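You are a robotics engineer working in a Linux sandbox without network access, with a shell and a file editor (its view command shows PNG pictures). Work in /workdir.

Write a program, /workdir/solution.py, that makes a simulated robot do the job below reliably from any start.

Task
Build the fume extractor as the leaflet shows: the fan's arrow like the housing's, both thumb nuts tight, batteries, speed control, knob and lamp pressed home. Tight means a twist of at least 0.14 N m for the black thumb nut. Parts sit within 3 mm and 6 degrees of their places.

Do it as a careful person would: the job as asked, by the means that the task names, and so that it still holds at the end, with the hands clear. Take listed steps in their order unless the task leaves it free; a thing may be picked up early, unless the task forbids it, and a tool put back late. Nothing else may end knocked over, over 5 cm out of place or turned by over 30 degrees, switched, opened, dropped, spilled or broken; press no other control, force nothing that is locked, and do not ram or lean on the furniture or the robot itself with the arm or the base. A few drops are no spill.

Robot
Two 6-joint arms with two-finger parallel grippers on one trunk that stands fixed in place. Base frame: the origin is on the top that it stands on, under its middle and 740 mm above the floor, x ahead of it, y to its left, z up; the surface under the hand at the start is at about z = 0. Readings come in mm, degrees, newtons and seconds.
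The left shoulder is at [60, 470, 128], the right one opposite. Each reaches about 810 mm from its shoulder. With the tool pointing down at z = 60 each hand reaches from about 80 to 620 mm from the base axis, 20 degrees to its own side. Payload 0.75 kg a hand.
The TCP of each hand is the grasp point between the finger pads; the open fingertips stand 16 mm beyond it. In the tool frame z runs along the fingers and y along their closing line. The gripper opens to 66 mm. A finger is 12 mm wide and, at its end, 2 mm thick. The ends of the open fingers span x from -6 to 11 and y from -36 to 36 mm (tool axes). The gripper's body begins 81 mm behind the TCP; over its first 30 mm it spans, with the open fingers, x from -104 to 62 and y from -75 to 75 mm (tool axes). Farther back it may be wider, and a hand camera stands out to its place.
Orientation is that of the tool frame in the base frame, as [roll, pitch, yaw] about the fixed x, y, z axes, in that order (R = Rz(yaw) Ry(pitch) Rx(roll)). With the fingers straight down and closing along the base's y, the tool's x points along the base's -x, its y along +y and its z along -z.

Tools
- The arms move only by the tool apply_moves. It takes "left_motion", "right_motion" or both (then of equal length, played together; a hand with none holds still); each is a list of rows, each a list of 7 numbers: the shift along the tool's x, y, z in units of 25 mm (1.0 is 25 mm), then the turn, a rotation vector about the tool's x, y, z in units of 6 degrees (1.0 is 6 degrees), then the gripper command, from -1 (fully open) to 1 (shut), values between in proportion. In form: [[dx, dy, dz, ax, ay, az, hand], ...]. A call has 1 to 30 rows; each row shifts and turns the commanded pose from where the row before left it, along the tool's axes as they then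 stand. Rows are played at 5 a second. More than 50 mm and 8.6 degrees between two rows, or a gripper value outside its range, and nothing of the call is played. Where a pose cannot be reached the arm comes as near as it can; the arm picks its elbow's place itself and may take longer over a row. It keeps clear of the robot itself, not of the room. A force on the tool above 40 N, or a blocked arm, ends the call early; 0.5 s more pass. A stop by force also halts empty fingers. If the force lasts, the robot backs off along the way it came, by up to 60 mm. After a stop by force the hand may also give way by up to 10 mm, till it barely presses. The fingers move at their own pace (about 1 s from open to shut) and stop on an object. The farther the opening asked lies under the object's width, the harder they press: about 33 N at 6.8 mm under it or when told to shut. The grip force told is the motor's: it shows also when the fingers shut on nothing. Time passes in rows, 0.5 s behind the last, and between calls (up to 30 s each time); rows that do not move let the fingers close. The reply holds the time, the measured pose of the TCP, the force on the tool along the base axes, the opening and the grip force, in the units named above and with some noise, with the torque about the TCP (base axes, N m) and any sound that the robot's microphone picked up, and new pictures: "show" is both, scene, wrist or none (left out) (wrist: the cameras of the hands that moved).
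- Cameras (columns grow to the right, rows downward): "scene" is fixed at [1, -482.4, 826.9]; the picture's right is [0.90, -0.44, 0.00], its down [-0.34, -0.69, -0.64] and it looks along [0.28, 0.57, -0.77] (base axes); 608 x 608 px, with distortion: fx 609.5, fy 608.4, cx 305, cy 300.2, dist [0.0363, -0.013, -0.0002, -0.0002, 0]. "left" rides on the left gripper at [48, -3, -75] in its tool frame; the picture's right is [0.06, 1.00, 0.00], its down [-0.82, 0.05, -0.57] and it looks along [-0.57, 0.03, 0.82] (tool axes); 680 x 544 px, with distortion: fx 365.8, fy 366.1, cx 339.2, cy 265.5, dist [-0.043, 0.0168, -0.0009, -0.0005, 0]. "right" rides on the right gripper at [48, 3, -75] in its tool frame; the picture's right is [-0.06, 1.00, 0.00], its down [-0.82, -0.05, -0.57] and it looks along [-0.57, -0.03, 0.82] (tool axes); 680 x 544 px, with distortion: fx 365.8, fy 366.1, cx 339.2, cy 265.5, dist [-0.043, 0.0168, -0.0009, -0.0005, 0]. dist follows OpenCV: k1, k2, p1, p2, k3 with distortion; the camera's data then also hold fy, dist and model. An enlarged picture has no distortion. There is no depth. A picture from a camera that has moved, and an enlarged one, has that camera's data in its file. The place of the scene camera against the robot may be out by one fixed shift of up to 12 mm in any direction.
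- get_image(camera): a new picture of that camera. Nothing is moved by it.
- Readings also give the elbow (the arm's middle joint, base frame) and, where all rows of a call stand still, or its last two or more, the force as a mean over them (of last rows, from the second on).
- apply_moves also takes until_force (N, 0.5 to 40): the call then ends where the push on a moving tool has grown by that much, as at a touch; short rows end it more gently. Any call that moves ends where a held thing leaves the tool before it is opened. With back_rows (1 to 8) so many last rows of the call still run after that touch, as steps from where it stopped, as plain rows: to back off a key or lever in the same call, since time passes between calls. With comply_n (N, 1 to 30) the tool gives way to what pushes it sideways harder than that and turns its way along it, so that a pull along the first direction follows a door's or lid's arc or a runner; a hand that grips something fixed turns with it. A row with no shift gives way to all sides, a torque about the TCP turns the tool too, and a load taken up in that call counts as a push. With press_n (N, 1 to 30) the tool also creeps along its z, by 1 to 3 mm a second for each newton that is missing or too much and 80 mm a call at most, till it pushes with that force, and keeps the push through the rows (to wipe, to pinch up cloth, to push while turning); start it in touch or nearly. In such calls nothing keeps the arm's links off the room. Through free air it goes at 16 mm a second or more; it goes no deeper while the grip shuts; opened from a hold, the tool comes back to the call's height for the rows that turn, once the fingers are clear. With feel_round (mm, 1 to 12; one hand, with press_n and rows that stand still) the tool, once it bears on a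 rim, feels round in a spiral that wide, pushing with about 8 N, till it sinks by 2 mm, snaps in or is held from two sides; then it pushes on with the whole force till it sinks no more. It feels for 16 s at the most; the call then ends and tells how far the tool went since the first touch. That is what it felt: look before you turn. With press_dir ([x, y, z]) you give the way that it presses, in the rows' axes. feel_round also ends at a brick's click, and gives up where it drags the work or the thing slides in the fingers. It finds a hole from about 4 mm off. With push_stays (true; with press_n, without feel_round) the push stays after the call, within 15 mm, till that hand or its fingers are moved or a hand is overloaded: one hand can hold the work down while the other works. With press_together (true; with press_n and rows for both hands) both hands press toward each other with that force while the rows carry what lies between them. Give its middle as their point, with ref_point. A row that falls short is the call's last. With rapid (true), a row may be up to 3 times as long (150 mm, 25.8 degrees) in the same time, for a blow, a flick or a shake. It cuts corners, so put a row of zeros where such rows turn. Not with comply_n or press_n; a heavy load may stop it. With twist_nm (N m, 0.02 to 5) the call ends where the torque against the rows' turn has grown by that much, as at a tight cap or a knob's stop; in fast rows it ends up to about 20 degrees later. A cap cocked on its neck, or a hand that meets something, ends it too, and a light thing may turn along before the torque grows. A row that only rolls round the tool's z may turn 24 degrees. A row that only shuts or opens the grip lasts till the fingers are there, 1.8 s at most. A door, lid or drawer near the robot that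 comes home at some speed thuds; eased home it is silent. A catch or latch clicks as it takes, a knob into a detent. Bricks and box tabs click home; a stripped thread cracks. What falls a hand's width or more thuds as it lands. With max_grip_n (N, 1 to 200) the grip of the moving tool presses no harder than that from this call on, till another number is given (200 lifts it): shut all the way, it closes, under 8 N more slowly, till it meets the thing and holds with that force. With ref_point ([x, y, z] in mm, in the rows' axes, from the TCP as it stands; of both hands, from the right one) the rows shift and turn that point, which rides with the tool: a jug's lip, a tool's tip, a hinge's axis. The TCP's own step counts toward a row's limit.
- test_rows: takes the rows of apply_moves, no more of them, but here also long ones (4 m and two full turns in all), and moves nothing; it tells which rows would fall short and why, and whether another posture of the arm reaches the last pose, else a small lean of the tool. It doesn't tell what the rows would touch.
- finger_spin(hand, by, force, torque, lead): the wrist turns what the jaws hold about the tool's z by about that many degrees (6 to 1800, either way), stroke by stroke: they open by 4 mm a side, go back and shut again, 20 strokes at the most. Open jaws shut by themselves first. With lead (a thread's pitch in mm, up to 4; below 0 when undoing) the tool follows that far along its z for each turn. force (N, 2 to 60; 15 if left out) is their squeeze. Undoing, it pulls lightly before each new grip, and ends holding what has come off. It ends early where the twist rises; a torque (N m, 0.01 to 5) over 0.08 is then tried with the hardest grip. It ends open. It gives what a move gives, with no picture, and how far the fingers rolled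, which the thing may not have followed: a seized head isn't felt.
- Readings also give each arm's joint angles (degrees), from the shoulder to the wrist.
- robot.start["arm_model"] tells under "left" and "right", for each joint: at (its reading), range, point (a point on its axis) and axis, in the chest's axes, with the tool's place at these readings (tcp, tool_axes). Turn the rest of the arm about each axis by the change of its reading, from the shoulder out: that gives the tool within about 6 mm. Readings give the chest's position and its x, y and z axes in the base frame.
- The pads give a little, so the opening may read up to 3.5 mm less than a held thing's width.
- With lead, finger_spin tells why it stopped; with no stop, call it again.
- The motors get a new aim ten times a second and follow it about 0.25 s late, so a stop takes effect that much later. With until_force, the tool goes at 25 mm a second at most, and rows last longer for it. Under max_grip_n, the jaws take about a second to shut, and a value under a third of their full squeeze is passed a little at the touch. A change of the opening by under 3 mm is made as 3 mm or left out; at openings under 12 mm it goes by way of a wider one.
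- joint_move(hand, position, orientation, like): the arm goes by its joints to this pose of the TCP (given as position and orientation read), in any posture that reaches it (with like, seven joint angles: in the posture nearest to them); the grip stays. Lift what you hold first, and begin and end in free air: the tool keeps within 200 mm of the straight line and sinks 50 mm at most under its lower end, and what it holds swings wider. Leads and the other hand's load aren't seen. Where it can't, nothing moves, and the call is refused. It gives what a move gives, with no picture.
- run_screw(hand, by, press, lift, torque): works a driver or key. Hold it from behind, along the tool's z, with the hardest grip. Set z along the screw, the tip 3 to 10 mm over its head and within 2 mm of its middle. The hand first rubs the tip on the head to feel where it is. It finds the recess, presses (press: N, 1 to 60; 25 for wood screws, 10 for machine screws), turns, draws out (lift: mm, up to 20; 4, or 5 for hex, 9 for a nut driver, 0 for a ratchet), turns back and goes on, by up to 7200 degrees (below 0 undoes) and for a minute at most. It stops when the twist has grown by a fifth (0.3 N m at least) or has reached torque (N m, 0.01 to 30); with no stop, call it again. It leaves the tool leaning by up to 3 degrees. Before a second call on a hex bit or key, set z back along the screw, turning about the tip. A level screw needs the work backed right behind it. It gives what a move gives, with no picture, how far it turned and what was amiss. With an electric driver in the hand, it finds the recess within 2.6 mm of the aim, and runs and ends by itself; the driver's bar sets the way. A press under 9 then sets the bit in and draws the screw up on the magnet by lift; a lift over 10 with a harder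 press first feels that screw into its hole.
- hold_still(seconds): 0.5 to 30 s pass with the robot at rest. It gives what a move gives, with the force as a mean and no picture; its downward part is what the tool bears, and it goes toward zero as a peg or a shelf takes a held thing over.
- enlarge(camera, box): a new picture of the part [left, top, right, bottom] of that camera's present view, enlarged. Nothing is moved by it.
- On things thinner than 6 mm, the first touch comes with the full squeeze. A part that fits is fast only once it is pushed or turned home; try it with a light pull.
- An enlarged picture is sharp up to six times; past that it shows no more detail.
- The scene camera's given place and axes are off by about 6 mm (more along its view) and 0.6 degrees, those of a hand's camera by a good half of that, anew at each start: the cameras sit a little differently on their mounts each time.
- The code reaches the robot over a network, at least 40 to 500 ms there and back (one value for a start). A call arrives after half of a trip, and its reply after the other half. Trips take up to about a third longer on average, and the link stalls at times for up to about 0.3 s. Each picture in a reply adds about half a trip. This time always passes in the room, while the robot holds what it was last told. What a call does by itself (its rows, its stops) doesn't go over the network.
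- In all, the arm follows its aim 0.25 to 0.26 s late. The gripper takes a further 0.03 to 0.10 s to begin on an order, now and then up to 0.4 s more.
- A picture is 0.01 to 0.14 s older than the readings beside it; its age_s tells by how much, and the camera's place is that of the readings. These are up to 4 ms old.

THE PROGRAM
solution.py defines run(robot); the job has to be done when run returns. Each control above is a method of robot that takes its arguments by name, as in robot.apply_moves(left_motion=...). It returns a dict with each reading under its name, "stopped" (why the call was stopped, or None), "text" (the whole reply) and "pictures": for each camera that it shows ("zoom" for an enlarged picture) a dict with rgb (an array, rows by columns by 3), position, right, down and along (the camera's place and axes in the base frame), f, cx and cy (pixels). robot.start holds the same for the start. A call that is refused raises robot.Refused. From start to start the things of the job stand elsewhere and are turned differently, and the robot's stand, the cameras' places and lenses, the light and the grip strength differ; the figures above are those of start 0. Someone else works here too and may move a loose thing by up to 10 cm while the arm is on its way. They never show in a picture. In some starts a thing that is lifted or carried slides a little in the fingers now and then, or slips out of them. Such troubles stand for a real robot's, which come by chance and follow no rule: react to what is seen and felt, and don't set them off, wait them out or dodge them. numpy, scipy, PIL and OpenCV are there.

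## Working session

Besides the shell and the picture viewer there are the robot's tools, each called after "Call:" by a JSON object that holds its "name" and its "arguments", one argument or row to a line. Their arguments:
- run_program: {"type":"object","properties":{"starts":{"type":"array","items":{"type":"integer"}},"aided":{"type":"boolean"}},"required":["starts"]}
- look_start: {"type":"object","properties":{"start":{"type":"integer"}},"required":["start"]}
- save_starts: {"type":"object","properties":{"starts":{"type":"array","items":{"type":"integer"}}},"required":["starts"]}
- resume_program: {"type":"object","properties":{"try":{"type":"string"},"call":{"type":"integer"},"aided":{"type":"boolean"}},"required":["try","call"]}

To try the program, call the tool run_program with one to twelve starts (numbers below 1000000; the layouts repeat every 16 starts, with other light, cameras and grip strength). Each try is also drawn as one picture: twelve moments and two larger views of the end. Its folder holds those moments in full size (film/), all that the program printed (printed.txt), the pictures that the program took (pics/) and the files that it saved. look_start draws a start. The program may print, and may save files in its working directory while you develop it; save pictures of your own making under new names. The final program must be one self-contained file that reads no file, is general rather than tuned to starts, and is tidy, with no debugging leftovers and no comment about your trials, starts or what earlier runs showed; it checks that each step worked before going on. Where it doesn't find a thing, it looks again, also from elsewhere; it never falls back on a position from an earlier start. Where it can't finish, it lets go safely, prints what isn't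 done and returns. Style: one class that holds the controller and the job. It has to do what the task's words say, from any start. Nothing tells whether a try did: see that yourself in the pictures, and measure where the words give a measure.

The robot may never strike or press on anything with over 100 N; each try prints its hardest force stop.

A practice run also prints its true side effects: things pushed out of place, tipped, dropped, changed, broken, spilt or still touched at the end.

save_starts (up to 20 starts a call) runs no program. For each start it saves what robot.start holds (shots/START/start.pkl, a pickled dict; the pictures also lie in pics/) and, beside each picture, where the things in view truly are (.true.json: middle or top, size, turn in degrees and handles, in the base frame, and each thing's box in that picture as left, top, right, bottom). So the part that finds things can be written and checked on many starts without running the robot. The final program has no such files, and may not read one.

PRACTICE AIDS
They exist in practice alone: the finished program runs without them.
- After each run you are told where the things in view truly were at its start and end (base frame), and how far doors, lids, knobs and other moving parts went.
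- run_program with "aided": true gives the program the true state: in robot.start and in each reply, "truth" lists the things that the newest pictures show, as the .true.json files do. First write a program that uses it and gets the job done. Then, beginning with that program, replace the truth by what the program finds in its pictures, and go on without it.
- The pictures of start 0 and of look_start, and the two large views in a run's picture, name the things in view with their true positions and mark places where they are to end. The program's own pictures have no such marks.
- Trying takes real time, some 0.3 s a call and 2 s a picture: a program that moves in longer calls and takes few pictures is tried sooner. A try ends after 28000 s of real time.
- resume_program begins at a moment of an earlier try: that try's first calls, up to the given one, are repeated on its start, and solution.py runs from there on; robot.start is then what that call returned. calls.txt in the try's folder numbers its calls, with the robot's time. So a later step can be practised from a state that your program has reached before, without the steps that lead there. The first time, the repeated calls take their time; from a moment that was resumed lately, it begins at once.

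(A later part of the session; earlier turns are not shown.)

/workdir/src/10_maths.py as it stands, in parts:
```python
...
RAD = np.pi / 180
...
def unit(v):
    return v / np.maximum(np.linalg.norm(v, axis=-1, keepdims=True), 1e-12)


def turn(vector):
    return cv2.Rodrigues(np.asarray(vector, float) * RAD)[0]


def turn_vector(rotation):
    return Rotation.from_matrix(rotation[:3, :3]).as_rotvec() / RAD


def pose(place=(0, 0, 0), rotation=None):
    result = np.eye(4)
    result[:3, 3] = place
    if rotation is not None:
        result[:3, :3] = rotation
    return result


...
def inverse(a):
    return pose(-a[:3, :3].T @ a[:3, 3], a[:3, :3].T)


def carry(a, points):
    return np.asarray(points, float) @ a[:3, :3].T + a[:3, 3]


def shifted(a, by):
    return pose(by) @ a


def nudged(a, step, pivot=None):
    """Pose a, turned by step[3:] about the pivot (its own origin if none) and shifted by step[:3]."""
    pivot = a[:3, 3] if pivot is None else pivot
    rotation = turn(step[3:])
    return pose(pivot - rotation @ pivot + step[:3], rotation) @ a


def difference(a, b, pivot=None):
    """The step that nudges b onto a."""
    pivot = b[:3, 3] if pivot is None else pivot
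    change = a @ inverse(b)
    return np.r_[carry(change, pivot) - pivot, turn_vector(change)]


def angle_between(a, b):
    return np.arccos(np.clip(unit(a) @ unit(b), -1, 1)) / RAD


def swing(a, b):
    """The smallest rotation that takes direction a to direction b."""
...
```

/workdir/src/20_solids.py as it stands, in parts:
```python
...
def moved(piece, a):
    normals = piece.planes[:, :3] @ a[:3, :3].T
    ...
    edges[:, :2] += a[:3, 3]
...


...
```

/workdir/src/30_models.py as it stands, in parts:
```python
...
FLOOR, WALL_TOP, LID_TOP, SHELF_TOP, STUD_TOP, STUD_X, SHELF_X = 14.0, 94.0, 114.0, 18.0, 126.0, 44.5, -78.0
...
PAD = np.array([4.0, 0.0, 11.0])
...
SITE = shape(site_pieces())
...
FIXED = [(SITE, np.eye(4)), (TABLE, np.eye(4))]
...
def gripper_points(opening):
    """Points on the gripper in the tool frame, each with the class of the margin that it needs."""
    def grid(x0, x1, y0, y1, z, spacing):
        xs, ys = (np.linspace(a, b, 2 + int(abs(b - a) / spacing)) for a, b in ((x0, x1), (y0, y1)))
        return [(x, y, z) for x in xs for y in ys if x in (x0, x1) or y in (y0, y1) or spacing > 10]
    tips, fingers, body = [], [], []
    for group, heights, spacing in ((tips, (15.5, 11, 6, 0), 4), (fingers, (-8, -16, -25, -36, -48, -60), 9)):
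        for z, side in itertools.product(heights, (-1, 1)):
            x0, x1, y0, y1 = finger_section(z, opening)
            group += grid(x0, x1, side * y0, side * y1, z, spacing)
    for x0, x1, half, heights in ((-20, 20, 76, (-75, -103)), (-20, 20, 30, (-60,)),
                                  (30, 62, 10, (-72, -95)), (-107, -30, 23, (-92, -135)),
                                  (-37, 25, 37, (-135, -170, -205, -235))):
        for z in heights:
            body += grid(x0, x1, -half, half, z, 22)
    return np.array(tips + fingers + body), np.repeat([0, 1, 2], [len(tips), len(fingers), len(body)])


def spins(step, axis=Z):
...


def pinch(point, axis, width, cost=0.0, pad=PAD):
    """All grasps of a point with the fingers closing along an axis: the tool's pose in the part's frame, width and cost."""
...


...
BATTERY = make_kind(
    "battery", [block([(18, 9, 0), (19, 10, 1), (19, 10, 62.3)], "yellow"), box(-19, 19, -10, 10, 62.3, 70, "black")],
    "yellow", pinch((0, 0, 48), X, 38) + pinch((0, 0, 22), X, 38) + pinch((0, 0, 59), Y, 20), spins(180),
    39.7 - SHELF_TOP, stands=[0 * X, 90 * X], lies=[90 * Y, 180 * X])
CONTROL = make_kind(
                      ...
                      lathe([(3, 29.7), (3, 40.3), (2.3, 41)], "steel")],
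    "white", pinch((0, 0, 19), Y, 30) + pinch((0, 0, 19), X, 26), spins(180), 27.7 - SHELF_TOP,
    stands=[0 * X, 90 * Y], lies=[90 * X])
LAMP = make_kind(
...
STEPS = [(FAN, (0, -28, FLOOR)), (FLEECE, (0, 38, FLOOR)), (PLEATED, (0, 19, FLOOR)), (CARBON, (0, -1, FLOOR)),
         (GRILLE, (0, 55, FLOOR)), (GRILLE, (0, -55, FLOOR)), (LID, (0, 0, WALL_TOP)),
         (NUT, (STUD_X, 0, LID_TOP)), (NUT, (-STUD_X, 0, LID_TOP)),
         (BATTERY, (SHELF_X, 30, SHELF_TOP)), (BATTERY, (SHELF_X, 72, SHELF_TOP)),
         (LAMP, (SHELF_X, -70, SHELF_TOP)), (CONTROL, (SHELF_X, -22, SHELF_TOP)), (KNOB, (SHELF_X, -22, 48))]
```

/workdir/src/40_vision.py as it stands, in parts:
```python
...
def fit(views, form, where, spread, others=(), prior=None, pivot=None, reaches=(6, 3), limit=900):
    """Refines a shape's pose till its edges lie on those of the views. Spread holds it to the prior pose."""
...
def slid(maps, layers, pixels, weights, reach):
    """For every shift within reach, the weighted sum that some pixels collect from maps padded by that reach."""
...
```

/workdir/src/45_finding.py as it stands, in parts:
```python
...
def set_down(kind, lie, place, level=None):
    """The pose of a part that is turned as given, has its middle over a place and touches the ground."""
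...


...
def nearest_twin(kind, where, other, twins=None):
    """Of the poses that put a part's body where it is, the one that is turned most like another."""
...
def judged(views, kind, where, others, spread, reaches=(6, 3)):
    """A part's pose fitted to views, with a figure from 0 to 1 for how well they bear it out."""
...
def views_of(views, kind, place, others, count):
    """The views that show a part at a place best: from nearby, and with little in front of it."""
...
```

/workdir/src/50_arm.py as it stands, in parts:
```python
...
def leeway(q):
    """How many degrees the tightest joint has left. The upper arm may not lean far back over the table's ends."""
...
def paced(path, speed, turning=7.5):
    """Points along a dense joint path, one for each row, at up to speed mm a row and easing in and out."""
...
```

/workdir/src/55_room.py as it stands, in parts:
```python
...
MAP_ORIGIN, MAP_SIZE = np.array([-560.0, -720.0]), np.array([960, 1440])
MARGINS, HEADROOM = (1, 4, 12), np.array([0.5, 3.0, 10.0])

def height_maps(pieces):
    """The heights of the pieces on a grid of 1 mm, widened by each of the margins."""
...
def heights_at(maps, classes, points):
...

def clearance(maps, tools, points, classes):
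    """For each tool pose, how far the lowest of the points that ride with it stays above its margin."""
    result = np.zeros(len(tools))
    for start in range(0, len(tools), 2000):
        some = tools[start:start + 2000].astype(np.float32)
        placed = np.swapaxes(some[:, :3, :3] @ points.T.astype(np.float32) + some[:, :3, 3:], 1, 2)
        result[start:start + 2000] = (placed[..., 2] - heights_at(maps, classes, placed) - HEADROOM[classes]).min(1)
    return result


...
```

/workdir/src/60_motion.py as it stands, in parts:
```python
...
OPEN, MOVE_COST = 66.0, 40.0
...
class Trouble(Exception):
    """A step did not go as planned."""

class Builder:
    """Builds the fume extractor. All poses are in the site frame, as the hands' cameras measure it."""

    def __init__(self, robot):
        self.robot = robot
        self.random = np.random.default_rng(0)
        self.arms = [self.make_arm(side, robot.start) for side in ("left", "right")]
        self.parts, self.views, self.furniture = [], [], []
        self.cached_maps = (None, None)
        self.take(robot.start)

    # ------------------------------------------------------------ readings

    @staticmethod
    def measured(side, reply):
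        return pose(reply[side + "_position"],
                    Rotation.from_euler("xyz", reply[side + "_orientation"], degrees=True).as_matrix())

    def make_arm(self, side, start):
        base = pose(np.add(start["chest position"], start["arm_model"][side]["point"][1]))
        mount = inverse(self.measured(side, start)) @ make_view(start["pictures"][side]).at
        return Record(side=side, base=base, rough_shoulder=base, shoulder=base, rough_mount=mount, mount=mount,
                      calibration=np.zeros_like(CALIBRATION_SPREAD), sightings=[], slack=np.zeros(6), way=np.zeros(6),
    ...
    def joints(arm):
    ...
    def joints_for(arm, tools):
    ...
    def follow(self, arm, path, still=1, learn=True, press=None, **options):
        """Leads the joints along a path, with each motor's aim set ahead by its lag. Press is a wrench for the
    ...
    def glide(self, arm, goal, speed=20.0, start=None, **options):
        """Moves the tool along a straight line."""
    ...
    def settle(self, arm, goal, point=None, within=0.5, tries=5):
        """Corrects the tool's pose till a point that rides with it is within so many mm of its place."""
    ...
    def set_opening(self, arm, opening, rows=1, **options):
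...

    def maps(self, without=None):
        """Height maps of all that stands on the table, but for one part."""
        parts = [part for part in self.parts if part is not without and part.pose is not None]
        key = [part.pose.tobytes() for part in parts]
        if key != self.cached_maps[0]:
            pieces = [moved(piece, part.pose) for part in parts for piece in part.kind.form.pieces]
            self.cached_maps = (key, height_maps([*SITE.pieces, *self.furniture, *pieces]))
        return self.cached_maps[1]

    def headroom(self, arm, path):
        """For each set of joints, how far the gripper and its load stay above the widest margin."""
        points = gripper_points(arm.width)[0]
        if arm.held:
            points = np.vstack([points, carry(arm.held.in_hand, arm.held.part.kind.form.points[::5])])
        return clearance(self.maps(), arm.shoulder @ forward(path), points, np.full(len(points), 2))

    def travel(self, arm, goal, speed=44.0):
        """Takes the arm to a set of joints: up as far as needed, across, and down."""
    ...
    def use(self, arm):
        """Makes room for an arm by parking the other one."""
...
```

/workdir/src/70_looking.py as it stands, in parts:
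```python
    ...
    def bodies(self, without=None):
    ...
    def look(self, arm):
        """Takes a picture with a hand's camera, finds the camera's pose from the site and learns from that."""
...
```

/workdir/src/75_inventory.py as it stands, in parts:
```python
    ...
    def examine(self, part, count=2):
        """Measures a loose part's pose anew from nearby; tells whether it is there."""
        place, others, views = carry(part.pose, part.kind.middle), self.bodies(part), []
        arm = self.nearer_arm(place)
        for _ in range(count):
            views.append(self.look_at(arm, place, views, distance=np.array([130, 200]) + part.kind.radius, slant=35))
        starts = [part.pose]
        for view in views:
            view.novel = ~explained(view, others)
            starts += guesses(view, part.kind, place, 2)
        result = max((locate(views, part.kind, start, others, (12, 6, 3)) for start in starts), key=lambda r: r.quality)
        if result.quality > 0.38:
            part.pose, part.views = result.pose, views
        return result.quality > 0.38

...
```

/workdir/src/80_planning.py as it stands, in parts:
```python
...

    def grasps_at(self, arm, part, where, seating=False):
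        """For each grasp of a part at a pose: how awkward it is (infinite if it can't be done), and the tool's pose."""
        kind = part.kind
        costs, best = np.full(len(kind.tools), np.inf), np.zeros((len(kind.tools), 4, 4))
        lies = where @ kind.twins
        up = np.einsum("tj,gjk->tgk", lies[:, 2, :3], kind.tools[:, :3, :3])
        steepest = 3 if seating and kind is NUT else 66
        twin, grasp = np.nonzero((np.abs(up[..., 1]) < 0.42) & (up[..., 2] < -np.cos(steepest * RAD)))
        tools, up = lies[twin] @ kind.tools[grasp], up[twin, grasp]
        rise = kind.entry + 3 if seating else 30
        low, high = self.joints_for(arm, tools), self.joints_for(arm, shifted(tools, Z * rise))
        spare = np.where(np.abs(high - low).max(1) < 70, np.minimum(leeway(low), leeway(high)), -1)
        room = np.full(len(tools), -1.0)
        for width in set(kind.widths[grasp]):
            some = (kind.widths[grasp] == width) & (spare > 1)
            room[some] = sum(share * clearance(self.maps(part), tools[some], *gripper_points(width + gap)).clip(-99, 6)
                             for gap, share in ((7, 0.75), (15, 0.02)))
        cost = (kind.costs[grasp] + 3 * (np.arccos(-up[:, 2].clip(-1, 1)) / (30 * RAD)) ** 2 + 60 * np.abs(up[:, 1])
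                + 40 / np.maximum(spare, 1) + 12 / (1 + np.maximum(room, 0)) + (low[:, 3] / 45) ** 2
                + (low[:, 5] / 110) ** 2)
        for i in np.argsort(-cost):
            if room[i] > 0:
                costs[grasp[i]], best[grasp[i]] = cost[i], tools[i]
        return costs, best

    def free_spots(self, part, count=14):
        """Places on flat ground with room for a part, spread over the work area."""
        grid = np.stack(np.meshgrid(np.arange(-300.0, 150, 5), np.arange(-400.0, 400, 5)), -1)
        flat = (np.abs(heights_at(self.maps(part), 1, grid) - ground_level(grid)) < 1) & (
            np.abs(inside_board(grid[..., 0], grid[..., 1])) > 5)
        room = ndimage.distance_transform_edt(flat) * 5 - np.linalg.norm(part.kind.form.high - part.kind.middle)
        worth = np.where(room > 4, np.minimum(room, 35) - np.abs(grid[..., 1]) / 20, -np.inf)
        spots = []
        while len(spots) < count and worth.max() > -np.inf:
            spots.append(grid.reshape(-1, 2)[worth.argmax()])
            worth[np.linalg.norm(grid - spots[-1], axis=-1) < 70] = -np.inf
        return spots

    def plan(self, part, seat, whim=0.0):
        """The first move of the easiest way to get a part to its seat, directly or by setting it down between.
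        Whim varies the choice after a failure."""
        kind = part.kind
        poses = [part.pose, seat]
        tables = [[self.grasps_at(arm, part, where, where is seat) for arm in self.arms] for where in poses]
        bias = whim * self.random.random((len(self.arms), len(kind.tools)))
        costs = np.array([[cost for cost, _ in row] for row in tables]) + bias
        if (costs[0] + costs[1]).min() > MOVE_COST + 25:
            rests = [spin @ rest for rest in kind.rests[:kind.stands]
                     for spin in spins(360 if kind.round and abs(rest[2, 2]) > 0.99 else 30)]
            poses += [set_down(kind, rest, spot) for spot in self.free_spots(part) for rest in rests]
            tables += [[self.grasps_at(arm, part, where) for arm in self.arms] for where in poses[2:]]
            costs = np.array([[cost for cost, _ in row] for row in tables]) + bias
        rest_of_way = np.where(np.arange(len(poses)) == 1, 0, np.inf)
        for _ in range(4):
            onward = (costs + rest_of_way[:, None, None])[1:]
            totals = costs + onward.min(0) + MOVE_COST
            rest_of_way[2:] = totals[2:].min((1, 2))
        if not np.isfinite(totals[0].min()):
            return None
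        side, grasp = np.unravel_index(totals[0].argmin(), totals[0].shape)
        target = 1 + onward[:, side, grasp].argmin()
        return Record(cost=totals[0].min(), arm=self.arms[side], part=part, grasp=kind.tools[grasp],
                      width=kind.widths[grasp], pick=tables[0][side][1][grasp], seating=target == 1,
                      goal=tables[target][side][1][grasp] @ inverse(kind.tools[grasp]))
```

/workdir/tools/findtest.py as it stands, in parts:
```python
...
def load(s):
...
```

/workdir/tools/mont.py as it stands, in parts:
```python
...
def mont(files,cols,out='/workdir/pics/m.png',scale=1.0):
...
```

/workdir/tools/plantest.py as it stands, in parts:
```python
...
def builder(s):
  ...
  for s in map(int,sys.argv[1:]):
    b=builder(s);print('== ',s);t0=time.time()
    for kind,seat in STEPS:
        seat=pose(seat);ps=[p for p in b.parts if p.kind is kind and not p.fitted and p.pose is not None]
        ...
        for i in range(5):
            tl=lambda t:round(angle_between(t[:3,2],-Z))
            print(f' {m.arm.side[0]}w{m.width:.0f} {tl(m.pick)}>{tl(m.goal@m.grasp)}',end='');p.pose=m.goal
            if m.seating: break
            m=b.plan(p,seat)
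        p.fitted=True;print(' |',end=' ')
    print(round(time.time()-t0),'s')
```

```bash
cd /workdir; cat > /tmp/p1.py <<'E'
exec(open('/workdir/tools/plantest.py').read().split("if __name__=='__main__':\n  for s")[0])
def show(b,p,w,seating):
    for arm in b.arms:
        c,t=b.grasps_at(arm,p,w,seating);ok=np.isfinite(c)
        print('  ',p.kind.name,'seat' if seating else 'pick',arm.side,ok.sum(),'of',len(c),[(int(p.kind.widths[i]),round(angle_between(t[i][:3,2],-Z)),round(c[i])) for i in np.argsort(c)[:7] if ok[i]])
for s in (2,15):
    b=builder(s)
    for i,p in enumerate(b.parts):
        if i>=9: print(s,carry(p.pose,p.kind.middle));show(b,p,p.pose,False)
    for i,p in enumerate(b.parts):
        w=pose(STEPS[i][1])
        if i>=9 and s==2: show(b,p,w,True)
        p.pose=w
E
python3 /tmp/p1.py
```

```text
2 [105.7   40.08  18.  ]
   battery pick left 0 of 288 []
   battery pick right 0 of 288 []
2 [  33.78 -268.7    18.02]
   battery pick left 0 of 288 []
   battery pick right 38 of 288 [(38, 0, 4), (38, 0, 4), (38, 7, 4), (38, 7, 4), (38, 8, 5), (38, 8, 5), (38, 8, 5)]
2 [-125.42 -140.03   16.16]
   lamp pick left 36 of 173 [(18, 16, 14), (18, 20, 15), (18, 13, 15), (14, 9, 15), (14, 13, 15), (18, 23, 16), (14, 16, 16)]
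   lamp pick right 82 of 173 [(18, 5, 11), (18, 7, 11), (18, 6, 11), (18, 10, 11), (18, 5, 12), (18, 9, 12), (18, 6, 12)]
2 [  97.95 -253.51   21.  ]
   speed control pick left 0 of 192 []
   speed control pick right 35 of 192 [(30, 0, 4), (30, 4, 4), (30, 3, 4), (30, 7, 4), (30, 8, 4), (30, 11, 4), (30, 15, 5)]
2 [ 157.51 -137.88    9.63]
   knob pick left 0 of 96 []
   knob pick right 20 of 96 [(19, 7, 14), (19, 8, 15), (19, 16, 15), (19, 10, 15), (19, 13, 15), (19, 16, 16), (19, 20, 16)]
   battery seat left 22 of 288 [(20, 11, 4), (20, 0, 5), (20, 4, 5), (20, 7, 5), (20, 15, 5), (20, 3, 5), (20, 12, 5)]
   battery seat right 22 of 288 [(20, 11, 5), (20, 4, 5), (20, 7, 5), (20, 15, 5), (20, 0, 5), (20, 12, 5), (20, 15, 5)]
   battery seat left 51 of 288 [(20, 0, 4), (20, 3, 4), (20, 8, 4), (20, 11, 4), (20, 4, 5), (20, 7, 5), (20, 15, 5)]
   battery seat right 19 of 288 [(20, 27, 9), (20, 26, 9), (20, 22, 9), (20, 30, 9), (20, 30, 9), (20, 33, 10), (20, 34, 10)]
   lamp seat left 46 of 173 [(18, 8, 5), (18, 0, 5), (18, 3, 5), (18, 11, 5), (18, 4, 5), (14, 11, 5), (18, 15, 5)]
   lamp seat right 46 of 173 [(18, 0, 4), (18, 3, 4), (18, 8, 4), (14, 8, 4), (18, 11, 4), (14, 11, 4), (18, 15, 4)]
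   speed control seat left 0 of 192 []
   speed control seat right 0 of 192 []
   knob seat left 25 of 96 [(19, 7, 5), (19, 12, 5), (19, 15, 5), (19, 15, 5), (19, 18, 5), (19, 19, 5), (19, 22, 6)]
   knob seat right 25 of 96 [(19, 7, 5), (19, 15, 5), (19, 12, 5), (19, 15, 5), (19, 18, 5), (19, 19, 6), (19, 23, 6)]
15 [  94.56 -233.88   18.02]
   battery pick left 0 of 288 []
   battery pick right 38 of 288 [(38, 0, 4), (38, 0, 4), (38, 8, 5), (38, 8, 5), (38, 7, 5), (38, 7, 5), (38, 0, 5)]
15 [131.17 -26.22  18.02]
   battery pick left 0 of 288 []
   battery pick right 2 of 288 [(38, 8, 6), (38, 8, 6)]
15 [ -67.72 -251.14   16.14]
   lamp pick left 0 of 173 []
   lamp pick right 79 of 173 [(18, 1, 6), (18, 4, 6), (18, 8, 7), (18, 4, 7), (18, 12, 7), (14, 1, 7), (18, 7, 7)]
15 [ -39.68 -350.44   21.01]
   speed control pick left 0 of 192 []
   speed control pick right 11 of 192 [(30, 4, 4), (30, 0, 4), (30, 8, 4), (30, 12, 5), (30, 19, 5), (30, 23, 5), (30, 15, 6)]
15 [   2.86 -186.02   16.01]
   knob pick left 0 of 96 []
   knob pick right 27 of 96 [(19, 0, 4), (19, 3, 5), (19, 4, 5), (19, 7, 5), (19, 8, 5), (19, 12, 5), (19, 15, 6)]
```

```bash
cd /workdir; python3 - <<'E'
s=open('src/55_room.py').read()
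s=s.replace("MARGINS, HEADROOM = (1, 4, 12), np.array([0.5, 3.0, 10.0])","MARGINS, HEADROOM = (1, 2, 6, 12), np.array([0.5, 2.0, 4.0, 10.0])")
open('src/55_room.py','w').write(s)
s=open('src/30_models.py').read()
s=s.replace("(-20, 20, 76, (-75, -103))","(-20, 20, 76, (-80, -103))")
open('src/30_models.py','w').write(s)
s=open('src/60_motion.py').read()
s=s.replace("np.full(len(points), 2))","np.full(len(points), 3))")
a=s.index("    def maps(");b=s.index("    def headroom(")
s=s[:a]+'''    def maps(self, without=None, seats=()):
        """Height maps of all that stands on the table but for one part, and of what is to be in some seats."""
        things = [(part.kind, part.pose) for part in self.parts if part is not without and part.pose is not None]
        things += [(kind, pose(place)) for kind, place in seats]
        key = [where.tobytes() for _, where in things]
        if key != self.cached_maps[0]:
            pieces = [moved(piece, where) for kind, where in things for piece in kind.form.pieces]
            self.cached_maps = (key, height_maps([*SITE.pieces, *self.furniture, *pieces]))
        return self.cached_maps[1]

'''+s[b:]
open('src/60_motion.py','w').write(s)
s=open('src/80_planning.py').read()
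s=s.replace("def grasps_at(self, arm, part, where, seating=False):","def grasps_at(self, arm, kind, where, maps, seating=False):").replace('''        kind = part.kind
        costs, best''','''        costs, best''').replace("clearance(self.maps(part), tools","clearance(maps, tools")
s=s.replace('''def free_spots(self, part, count=14):''','''@staticmethod
    def free_spots(kind, maps, count=14):''').replace("heights_at(self.maps(part), 1, grid)","heights_at(maps, 1, grid)").replace("np.linalg.norm(part.kind.form.high - part.kind.middle)","kind.radius")
a=s.index("    def plan(");b=s.index("        rest_of_way = ")
s=s[:a]+'''    def plan(self, part, step, whim=0.0, aside=False):
        """The first move of the easiest way to get a part to the seat of a step, directly or by setting it down
        between. A move aside always sets it down. Whim varies the choice after a failure."""
        kind, seat = part.kind, pose(STEPS[step][1])
        now, later = self.maps(part), self.maps(part, STEPS[:step] if aside else ())
        poses = [part.pose, seat]
        tables = [[self.grasps_at(arm, kind, part.pose, now) for arm in self.arms],
                  [self.grasps_at(arm, kind, seat, later, True) for arm in self.arms]]
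        bias = whim * self.random.random((len(self.arms), len(kind.tools)))
        costs = np.array([[cost for cost, _ in row] for row in tables]) + bias
        if np.isfinite(costs[0].min()) and (aside or (costs[0] + costs[1]).min() > MOVE_COST + 25):
            rests = [spin @ rest for rest in kind.rests[:kind.stands]
                     for spin in spins(360 if kind.round and abs(rest[2, 2]) > 0.99 else 30)]
            poses += [set_down(kind, rest, spot) for spot in self.free_spots(kind, later) for rest in rests]
            tables += [[self.grasps_at(arm, kind, where, later) for arm in self.arms] for where in poses[2:]]
            costs = np.array([[cost for cost, _ in row] for row in tables]) + bias
'''+s[b:]
s=s.replace('''            rest_of_way[2:] = totals[2:].min((1, 2))
        if not np.isfinite(totals[0].min()):
            return None
        side, grasp = np.unravel_index(totals[0].argmin(), totals[0].shape)
        target = 1 + onward[:, side, grasp].argmin()
        return Record(cost=totals[0].min(),''','''            rest_of_way[2:] = totals[2:].min((1, 2))
        onward[0] += np.inf if aside else 0
        totals = costs[0] + onward.min(0)
        if not np.isfinite(totals.min()):
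            return None
        side, grasp = np.unravel_index(totals.argmin(), totals.shape)
        target = 1 + onward[:, side, grasp].argmin()
        return Record(cost=totals.min(),''')
s+='''
    def within_grasp(self, part, maps):
        return min(self.grasps_at(arm, part.kind, part.pose, maps)[0].min() for arm in self.arms) < 30
'''
open('src/80_planning.py','w').write(s)
s=open('tools/plantest.py').read()
a=s.index("    for kind,seat in STEPS:")
s=s[:a]+'''    tl=lambda t:round(angle_between(t[:3,2],-Z))
    def say(m): print(f' {m.arm.side[0]}w{m.width:.0f} {tl(m.pick)}>{tl(m.goal@m.grasp)}',end='');m.part.pose=m.goal
    for step,(kind,seat) in enumerate(STEPS):
        for i,p in enumerate(b.parts):
            if step in (0,6) and i>6 and p.pose is not None and not b.within_grasp(p,b.maps(p,STEPS[:i])):
                m=b.plan(p,i,aside=True);print('ASIDE',p.kind.name,carry(p.pose,p.kind.middle).round(),end='');m and say(m);print(' |',end=' ')
        ps=[p for p in b.parts if p.kind is kind and not p.fitted and p.pose is not None]
        if not ps: print(kind.name,'none');continue
        ms=[b.plan(p,step) for p in ps];ms=[m for m in ms if m]
        if not ms: print(kind.name,'NO PLAN',end=' | ');ps[0].pose=pose(seat);ps[0].fitted=True;continue
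        m=min(ms,key=lambda m:m.cost);p=m.part
        if 0<step<7 and m.cost<20: p.pose=m.goal;p.fitted=True;continue
        print(kind.name.split()[0][:4],round(m.cost),end=':')
        for i in range(5):
            say(m)
            if m.seating: break
            m=b.plan(p,step)
        p.fitted=True;print(' |',end=' ')
    print(round(time.time()-t0),'s')
'''
s=s.replace("print('== ',s)","print('==',s,end=' ')")
open('tools/plantest.py','w').write(s)
E
export OMP_NUM_THREADS=1 OPENBLAS_NUM_THREADS=1; (python3 tools/plantest.py 0 2 4 5 6 9 > /tmp/a.txt 2>&1 &  python3 tools/plantest.py 15 8 10 11 12 14 > /tmp/b.txt 2>&1; wait); cat /tmp/a.txt /tmp/b.txt
```

```text
== 0 fan 9: lw25 7>8 | thum 25: lw22 22>0 | thum 13: rw22 0>0 | batt 75: lw38 30>60 lw20 8>8 | batt 80: rw38 0>0 lw38 45>45 | lamp 82: rw18 7>4 rw18 41>45 | speed control NO PLAN | knob 10: rw20 11>11 | 15 s
== 2 ASIDE battery [106.  40.  18.] | fan 9: lw25 0>0 | ASIDE battery [106.  40.  18.] | thum 65: rw22 0>0 lw22 0>0 | thum 13: rw22 0>0 | batt 74: rw38 37>52 rw20 8>8 | battery NO PLAN | lamp 33: rw18 38>48 | speed control NO PLAN | knob 85: rw20 13>8 rw20 42>48 | 12 s
== 4 fan NO PLAN | thum 68: rw22 4>4 lw22 0>0 | thum 13: rw22 0>0 | batt 85: rw38 53>38 rw20 8>8 | batt 81: lw38 1>0 lw38 38>52 | lamp 77: rw14 1>1 rw18 41>45 | speed control NO PLAN | knob 12: rw20 11>11 | 15 s
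== 5 fan 9: lw25 0>0 | thum 66: rw22 4>4 lw22 0>0 | thum 14: rw22 0>0 | batt 78: rw38 38>45 lw20 8>8 | batt 92: rw38 30>30 lw38 38>52 | lamp 40: rw18 41>63 | speed control NO PLAN | knob 12: lw20 15>15 | 14 s
== 6 fan 9: lw25 12>12 | thum 65: rw22 0>0 lw22 0>0 | thum 13: rw22 0>0 | batt 75: rw38 30>60 rw20 8>8 | batt 79: lw38 0>0 lw38 38>52 | lamp 48: rw18 22>64 | speed control NO PLAN | knob 9: rw20 4>4 | 13 s
== 9 fan 17: lw25 15>15 | thum 66: rw22 0>0 lw22 0>0 | thum 13: rw22 0>0 | batt 121: rw38 0>0 rw38 38>52 rw20 8>8 | batt 94: lw38 30>30 lw38 45>45 | lamp 35: rw14 23>63 | speed control NO PLAN | knob 10: rw20 11>11 | 17 s
== 15 fan 14: rw25 18>18 | thum 13: rw22 0>0 | thum 12: rw22 0>0 | batt 121: rw38 0>0 rw38 38>52 rw20 8>8 | batt 82: rw38 8>8 lw38 38>52 | lamp 29: rw18 34>52 | spee 76: rw30 4>4 rw30 45>45 | knob 9: rw20 4>4 | 12 s
== 8 fan 9: lw25 12>12 | thum 65: rw22 0>0 lw22 0>0 | thum 13: rw22 0>0 | batt 87: rw38 30>60 lw20 8>8 | batt 79: rw38 0>0 lw38 38>52 | lamp 37: rw18 23>64 | speed control NO PLAN | knob 85: rw20 5>0 rw20 45>45 | 15 s
== 10 fan 63: lw25 23>22 lw25 0>0 | thum 71: rw22 6>0 lw22 0>0 | thum 19: rw22 5>0 | batt 77: rw38 31>60 rw20 8>8 | batt 83: rw38 40>45 lw20 3>3 | lamp 38: rw18 39>48 | speed control NO PLAN | knob 9: lw20 4>4 | 16 s
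== 11 ASIDE battery [  40. -260.   18.] | fan 9: lw25 0>0 | ASIDE battery [  40. -260.   18.] | thum 66: rw22 0>0 lw22 0>0 | thum 67: rw22 3>3 rw22 0>0 | batt 125: lw38 15>15 lw38 38>52 lw20 8>8 | battery NO PLAN | lamp 27: rw18 41>45 | speed control NO PLAN | knob 9: rw20 4>4 | 13 s
== 12 fan NO PLAN | thum 66: rw22 4>4 lw22 0>0 | thum 12: rw22 0>0 | batt 78: rw38 38>52 rw20 12>12 | batt 77: lw38 0>0 lw38 38>52 | lamp 29: rw18 45>41 | speed control NO PLAN | knob 9: rw20 4>4 | 14 s
== 14 fan 19: lw25 30>30 | thum 65: rw22 0>0 lw22 0>0 | thum 66: lw22 7>7 lw22 0>0 | batt 73: rw38 38>52 rw20 8>8 | batt 80: rw38 0>0 lw38 45>45 | lamp 41: rw18 22>64 | speed control NO PLAN | knob 9: rw20 4>4 | 16 s
```

```bash
cd /workdir; cat > /tmp/p1.py <<'E'
exec(open('/workdir/tools/plantest.py').read().split("if __name__=='__main__':\n  for s")[0])
def why(b,p,w,maps,n=5):
    k=p.kind;out=[]
    for tw in k.twins:
      for t,wd in zip(w@tw@k.tools,k.widths):
        if abs(t[2,1])>.4 or t[2,2]>-.4: continue
        lee=[leeway(b.joints_for(a,t)).round() for a in b.arms]
        if max(lee)<1: continue
        P,C=gripper_points(wd+7);W=carry(t,P);r=W[:,2]-heights_at(maps,C,W)-HEADROOM[C];i=r.argmin()
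        out.append((r[i].round(1),wd,round(angle_between(t[:3,2],-Z)),lee,P[i].round(),W[i].round(),(r<0).sum()))
    for o in sorted(out,key=lambda o:(o[-1],-o[0]))[:n]: print('   ',*o)
b=builder(2);p=b.parts[9];print(carry(p.pose,p.kind.middle),p.pose[:3,2]);why(b,p,p.pose,b.maps(p))
b=builder(11)
for p in b.parts[9:11]: print(carry(p.pose,p.kind.middle),p.pose[:3,2]);why(b,p,p.pose,b.maps(p))
p=b.parts[12];why(b,p,pose(STEPS[12][1]),b.maps(p,STEPS[:12]),8)
tiles=[]
for s,c in ((2,(106,40,18)),(11,(40,-260,18))):
    v=views_of(load(s)[0],BATTERY,np.array(c,float),FIXED,1)[0];tiles.append(v.rgb)
mont(tiles,2)
E
python3 /tmp/p1.py
```

```text
[105.7   40.08  18.  ] [ 0.63 -0.77 -0.  ]
    -21.0 38 0 [np.float64(12.0), np.float64(-7.0)] [ 20. -76. -80.] [ 45.  -6. 109.] 1
    -21.0 38 0 [np.float64(12.0), np.float64(-7.0)] [ 20. -76. -80.] [ 45.  -6. 109.] 1
    -16.4 38 8 [np.float64(12.0), np.float64(-7.0)] [ 28. -48. -48.] [50. 32. 80.] 2
    -16.4 38 8 [np.float64(12.0), np.float64(-7.0)] [ 28. -48. -48.] [50. 32. 80.] 2
    -23.9 38 7 [np.float64(20.0), np.float64(-7.0)] [ 20. -76. -80.] [ 38.   3. 106.] 2
[  40.05 -259.8    18.02] [ 0.98 -0.18  0.  ]
    -0.6 38 22 [np.float64(-7.0), np.float64(22.0)] [  1. -26.  11.] [  54. -236.   19.] 2
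    -0.6 38 22 [np.float64(-7.0), np.float64(22.0)] [  1. -26.  11.] [  54. -236.   19.] 2
    -0.7 38 22 [np.float64(-7.0), np.float64(30.0)] [-5. 28.  6.] [  68. -236.   19.] 2
    -0.7 38 22 [np.float64(-7.0), np.float64(30.0)] [-5. 28.  6.] [  68. -236.   19.] 2
    -1.0 38 15 [np.float64(-7.0), np.float64(30.0)] [ 7. 26. 11.] [  54. -236.   19.] 2
[84.17 78.11 17.99] [-0.77 -0.64 -0.  ]
    5.0 38 0 [np.float64(27.0), np.float64(-7.0)] [ -1. -24.  16.] [ 75. 102.  13.] 0
    5.0 38 0 [np.float64(27.0), np.float64(-7.0)] [ -1. -24.  16.] [ 75. 102.  13.] 0
    4.4 38 7 [np.float64(27.0), np.float64(-7.0)] [-1. 24. 16.] [62. 91. 13.] 0
    4.4 38 8 [np.float64(27.0), np.float64(-7.0)] [ -1. -24.  16.] [ 75. 102.  13.] 0
    4.4 38 7 [np.float64(26.0), np.float64(-7.0)] [-1. 24. 16.] [ 82. 108.  13.] 0
    -6.6 30 38 [np.float64(30.0), np.float64(30.0)] [ 19. -42. -36.] [-95.  20.  83.] 1
    -5.8 30 41 [np.float64(30.0), np.float64(30.0)] [-14.  42. -36.] [-95.  20.  84.] 2
    -7.5 30 30 [np.float64(30.0), np.float64(30.0)] [ -6.  42. -36.] [-93.  20.  83.] 2
    -7.9 30 27 [np.float64(30.0), np.float64(30.0)] [ 11. -42. -36.] [-93.  20.  82.] 2
    -8.5 30 33 [np.float64(30.0), np.float64(30.0)] [ -6.  42. -36.] [-96.  20.  82.] 2
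    -8.9 30 30 [np.float64(30.0), np.float64(30.0)] [ 11. -42. -36.] [-96.  20.  81.] 2
    -9.9 30 38 [np.float64(30.0), np.float64(30.0)] [ -6.  42. -36.] [-99.  19.  80.] 2
    -10.2 30 34 [np.float64(30.0), np.float64(30.0)] [ 11. -42. -36.] [-99.  20.  80.] 2
```

View /workdir/pics/m.png

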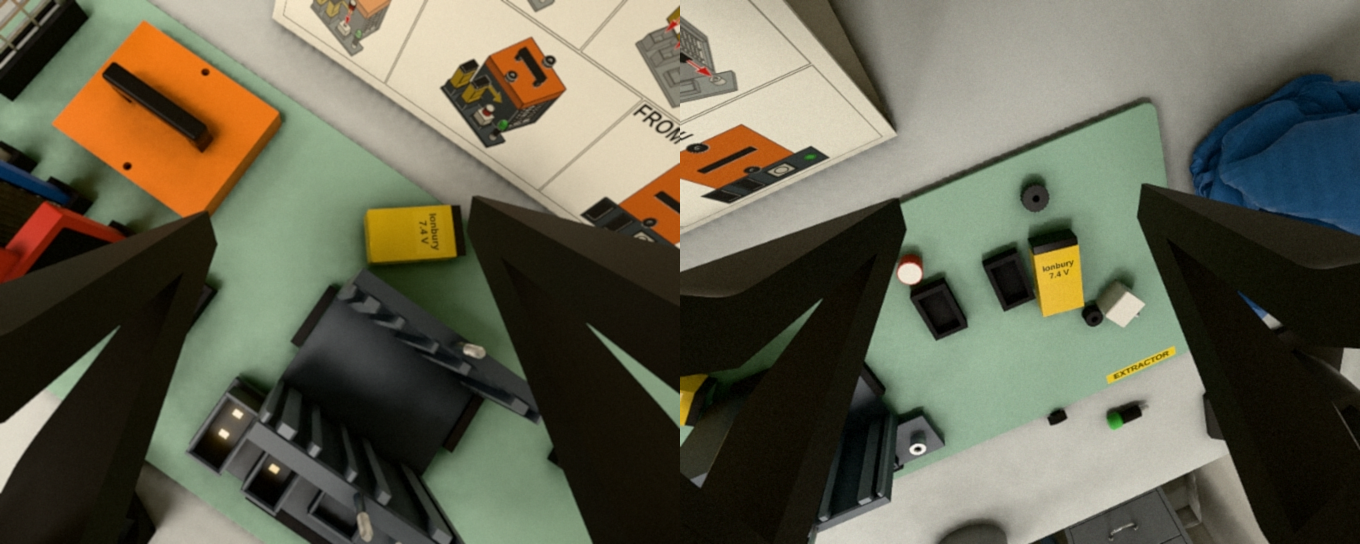

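```bash
cd /workdir; python3 - <<'E'
s=open('src/30_models.py').read()
s=s.replace('''    "yellow", pinch((0, 0, 48), X, 38) + pinch((0, 0, 22), X, 38) + pinch((0, 0, 59), Y, 20), spins(180),
    39.7 - SHELF_TOP,''','''    "yellow", pinch((0, 0, 59), Y, 20) + [
        grasp for z, cost in ((48, 0), (22, 0), (35, 3), (61, 5), (9, 5)) for y in (0, 7, -7)
        for grasp in pinch((0, y, z), X, 38, cost + abs(y))],
    spins(180), 39.7 - SHELF_TOP,''')
s=s.replace('''pinch((0, 0, 19), Y, 30) + pinch((0, 0, 19), X, 26), spins(180), 27.7 - SHELF_TOP,
    stands''','''[grasp for axis, across, width in ((Y, X, 30), (X, Y, 26)) for aside in (0, 7, -7)
              for grasp in pinch(19 * Z + aside * across, axis, width, abs(aside))],
    spins(180), 27.7 - SHELF_TOP, stands''')
open('src/30_models.py','w').write(s)
s=open('src/80_planning.py').read()
s=s.replace("where, maps, seating=False):","where, maps, seating=False, wanted=True):").replace("< -np.cos(steepest * RAD)))","< -np.cos(steepest * RAD)) & wanted)")
s=s.replace("for gap, share in ((7, 0.75), (15, 0.02)))","for gap, share in ((4 if seating else 7, 0.75), (15, 0.02)))")
s=s.replace('''            tables += [[self.grasps_at(arm, kind, where, later) for arm in self.arms] for where in poses[2:]]''','''            wanted = (kind.costs == 0) | (costs[0].min(0) < costs[0].min() + 6) | np.isfinite(costs[1]).any(0)
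            tables += [[self.grasps_at(arm, kind, where, later, wanted=wanted) for arm in self.arms]
                       for where in poses[2:]]''')
open('src/80_planning.py','w').write(s)
E
cat > src/85_handling.py <<'E'

    # ------------------------------------------------------------ handling

    def widest_gap(self, maps, tool, width, gaps):
        """The widest of some gaps by which the fingers can stand off a part without meeting anything."""
        fitting = [gap for gap in gaps if clearance(maps, tool[None], *gripper_points(width + gap))[0] > 0]
        return max(fitting[0] if fitting else gaps[-1], 12.5 - width)

    def sight_part(self, arm, part, reaches):
        """Looks at a part from where the hand is. Returns its pose as the hand has to meet it."""
        view, others = self.look(arm), self.bodies(part)
        alone = judged([view], part.kind, part.pose, others, [4, 4, 1, 1.5, 1.5, 5], reaches)
        if alone.quality < 0.3:
            raise Lost(f"the {part.kind.name} is not where it was")
        if np.linalg.norm(difference(alone.pose, part.pose, alone.pivot)[:3]) > 4:
            part.views = []
        part.pose = nearest_twin(part.kind, alone.pose, part.pose)
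        return self.tool(arm) @ inverse(view.tool) @ part.pose

    def pick(self, move):
        """Takes a part from where it lies and lifts it clear."""
        arm, part, kind = self.use(move.arm), move.part, move.part.kind
        hold = inverse(part.pose) @ move.pick
        up = unit(Z - move.pick[2, 1] * move.pick[:3, 1])
        gap = self.widest_gap(self.maps(part), move.pick, move.width, (22, 16, 12, 9, 7))
        tips = carry(move.pick, gripper_points(move.width + gap)[0])[:, 2].min()
        clear = carry(part.pose, kind.form.corners)[:, 2].max() - tips + 4
        arm.opening = OPEN
        self.travel(arm, self.within_reach(arm, shifted(move.pick, up * (clear + 22))))
        first = self.sight_part(arm, part, (14, 7, 3))
        if np.linalg.norm(difference(first @ hold, move.pick)[:3]) > 7:
            raise Trouble(f"the {kind.name} has shifted")
        arm.opening = min(move.width + gap, OPEN)
        self.glide(arm, shifted(first @ hold, up * clear), 12.0, still=2)
        goal = self.sight_part(arm, part, (7, 3)) @ hold
        point = carry(goal, PAD)
        self.settle(arm, shifted(goal, up * clear), point + up * clear, within=min(1.2, gap / 8))
        self.glide(arm, goal, 7.0)
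        if self.settle(arm, goal, point, within=0.9, tries=3) > 3.5:
            raise Trouble(f"the fingers do not get to the {kind.name}")
        in_hand = inverse(self.tool(arm)) @ goal @ inverse(hold)
        self.set_opening(arm, 0)
        if not -4.5 < arm.width - move.width < 2:
            raise Lost(f"the fingers missed the {kind.name}")
        squeezed = in_hand @ hold
        in_hand = nudged(in_hand, np.r_[-carry(squeezed, PAD)[1] * Y, turn_vector(swing(squeezed[:3, 1], Y))],
                         carry(squeezed, PAD))
        arm.held = Record(part=part, in_hand=in_hand, width=move.width, reading=arm.width)
        arm.held.grasp = hold
        part.pose, part.views = None, []
        self.lift(arm, 22.0, up)

    def within_reach(self, arm, tool):
        """The joints for a tool pose; if it is out of reach, for the same point with the tool leaning a little."""
        toward = unit(np.cross(Z, arm.shoulder[:3, 3] - tool[:3, 3]))
        options = self.joints_for(arm, np.array([nudged(tool, np.r_[0, 0, 0, toward * lean], carry(tool, PAD))
                                                 for lean in np.arange(0, 25, 1.5)]))
        return options[np.minimum(leeway(options), 1).argmax()]

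    def lift(self, arm, height, up=Z):
        start = self.tool(arm)
        path = np.array([self.within_reach(arm, shifted(start, up * h)) for h in np.linspace(0, height, 8)])
        self.follow(arm, paced(path, 10.0), learn=False)

    def check_grip(self, arm):
        held = arm.held
        if abs(arm.width - held.reading) > 2.5:
            raise Lost(f"the {held.part.kind.name} slipped out of the fingers")

    def sight_load(self, arm):
        """Measures how the held part sits in the fingers, where it may have slid."""
        self.check_grip(arm)
        held, view = arm.held, self.look(arm)
        kind, axes = held.part.kind, np.kron(np.eye(2), view.tool[:3, :3])
        hold = axes @ np.diag(np.array([3, 0.7, 3, 1, 4, 1.0]) ** -2) @ axes.T
        pivot, expected = carry(view.tool, PAD), view.tool @ held.in_hand
        best = fit([view], kind.form, expected, hold, self.bodies(), pivot=pivot, reaches=(8, 4, 3), limit=400)
        if best.score < 0.55:
            for slide, twist in itertools.product((0, 4, 8), (0, -7, 7, -15, 15)):
                start = nudged(expected, np.r_[-slide * Z, twist * view.tool[:3, 1]], pivot)
                other = fit([view], kind.form, start, hold, self.bodies(), pivot=pivot, reaches=(12, 5, 3), limit=200)
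                best = other if other.score > best.score + 0.04 else best
        held.in_hand = inverse(view.tool) @ best.pose
        return best.score

    def push(self, arm, goal, force, rows=4, speed=6.0):
        """Moves the tool down toward a pose, with a force that builds up on the last part of the way."""
        start = self.tool(arm)
        step = difference(goal, start)
        path = paced(self.joints_for(arm, np.array([nudged(start, step * s) for s in np.linspace(0, 1, 12)])), speed)
        press = np.outer(np.r_[np.zeros(len(path)), np.linspace(0, force, rows + 1)[1:]], [0, 0, -1, 0, 0, 0])
        return self.follow(arm, np.vstack([path, np.tile(path[-1], (rows, 1))]), still=2, press=press)

    def relax(self, arm):
        """Takes all force off the tool, where it is."""
        self.follow(arm, np.tile(self.joints(arm), (2, 1)), learn=False)

    def release(self, arm):
        """Lets go of the held part and draws the fingers up clear of it."""
        held, tool = arm.held, self.tool(arm)
        part = held.part
        gap = self.widest_gap(self.maps(), tool, held.width, (16, 12, 9, 6, 4))
        self.set_opening(arm, held.width + gap)
        part.pose, arm.held = tool @ held.in_hand, None
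        tips = carry(tool, gripper_points(held.width + gap)[0])[:, 2].min()
        self.lift(arm, carry(part.pose, part.kind.form.corners)[:, 2].max() - tips + 20)

    def bring(self, arm, goal, height):
        """Carries the held part to some height over a pose, and returns the nearest twin of that pose."""
        held = arm.held
        self.travel(arm, self.within_reach(arm, shifted(goal @ inverse(held.in_hand), Z * height)), 36.0)
        self.sight_load(arm)
        return nearest_twin(held.part.kind, goal, self.tool(arm) @ held.in_hand)

    def put_down(self, arm, goal):
        goal = self.bring(arm, goal, 22)
        tool = goal @ inverse(arm.held.in_hand)
        self.glide(arm, shifted(tool, 5 * Z), 8.0)
        self.settle(arm, shifted(tool, 5 * Z), within=1.5, tries=2)
        self.push(arm, shifted(tool, -Z), 1.5, rows=1, speed=3.0)
        self.relax(arm)
        self.release(arm)

    def enter(self, arm, seat, tries=9):
        """Lowers the held part into the guides of its seat; where it meets a rim, it tries again beside."""
        held, entry = arm.held, arm.held.part.kind.entry
        depth = min(7.0, entry - 2)
        for attempt in range(tries):
            aside = turn(Z * 137.5 * attempt) @ X * 0.5 * np.sqrt(max(attempt - 1, 0))
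            above = shifted(seat, Z * (entry + 3) + aside)
            self.glide(arm, above @ inverse(held.in_hand), 8.0, learn=attempt == 0)
            self.sight_load(arm)
            self.settle(arm, above @ inverse(held.in_hand), above[:3, 3], within=0.55, tries=6)
            self.push(arm, shifted(above, -Z * (3 + depth)) @ inverse(held.in_hand), 2.0, rows=1, speed=3.0)
            if (self.tool(arm) @ held.in_hand)[2, 3] < seat[2, 3] + entry - 3:
                return
        raise Trouble(f"the {held.part.kind.name} does not go into its seat")
E
cat >> src/60_motion.py <<'E'
E
python3 - <<'E'
s=open('/workdir/src/60_motion.py').read()
s=s.replace('''class Builder:''','''class Lost(Trouble):
    """A part is not where it was taken to be."""


class Builder:''')
open('/workdir/src/60_motion.py','w').write(s)
E
export OMP_NUM_THREADS=1 OPENBLAS_NUM_THREADS=1; (python3 tools/plantest.py 0 2 > /tmp/a.txt 2>&1 &  python3 tools/plantest.py 11 14 > /tmp/b.txt 2>&1; wait); cat /tmp/a.txt /tmp/b.txt
```

```text
== 0 fan 9: lw25 7>8 | thum 25: lw22 22>0 | thum 13: rw22 0>0 | batt 75: lw38 30>60 lw20 8>8 | batt 80: rw38 0>0 lw38 45>45 | lamp 82: rw18 7>4 rw18 41>45 | spee 89: rw30 0>0 rw30 52>38 | knob 10: rw20 11>11 | 18 s
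== 2 ASIDE battery [106.  40.  18.] lw38 0>0 | fan 9: lw25 0>0 | thum 65: rw22 0>0 lw22 0>0 | thum 13: rw22 0>0 | batt 73: lw38 38>52 lw20 8>8 | batt 74: rw38 37>52 lw20 4>4 | lamp 33: rw18 38>48 | spee 33: rw30 48>42 | knob 85: rw20 13>8 rw20 42>48 | 20 s
== 11 fan 9: lw25 0>0 | thum 66: rw22 0>0 lw22 0>0 | thum 67: rw22 3>3 rw22 0>0 | batt 88: rw38 30>60 rw20 8>8 | batt 82: lw38 15>15 lw38 38>52 | lamp 27: rw18 41>45 | spee 95: rw30 8>7 rw30 56>34 | knob 9: rw20 4>4 | 17 s
== 14 fan 15: lw25 19>19 | thum 65: rw22 0>0 lw22 0>0 | thum 66: lw22 7>7 lw22 0>0 | batt 73: rw38 38>52 rw20 8>8 | batt 80: rw38 0>0 lw38 45>45 | lamp 41: rw18 22>64 | spee 77: rw30 4>4 rw30 48>42 | knob 9: rw20 4>4 | 17 s
```

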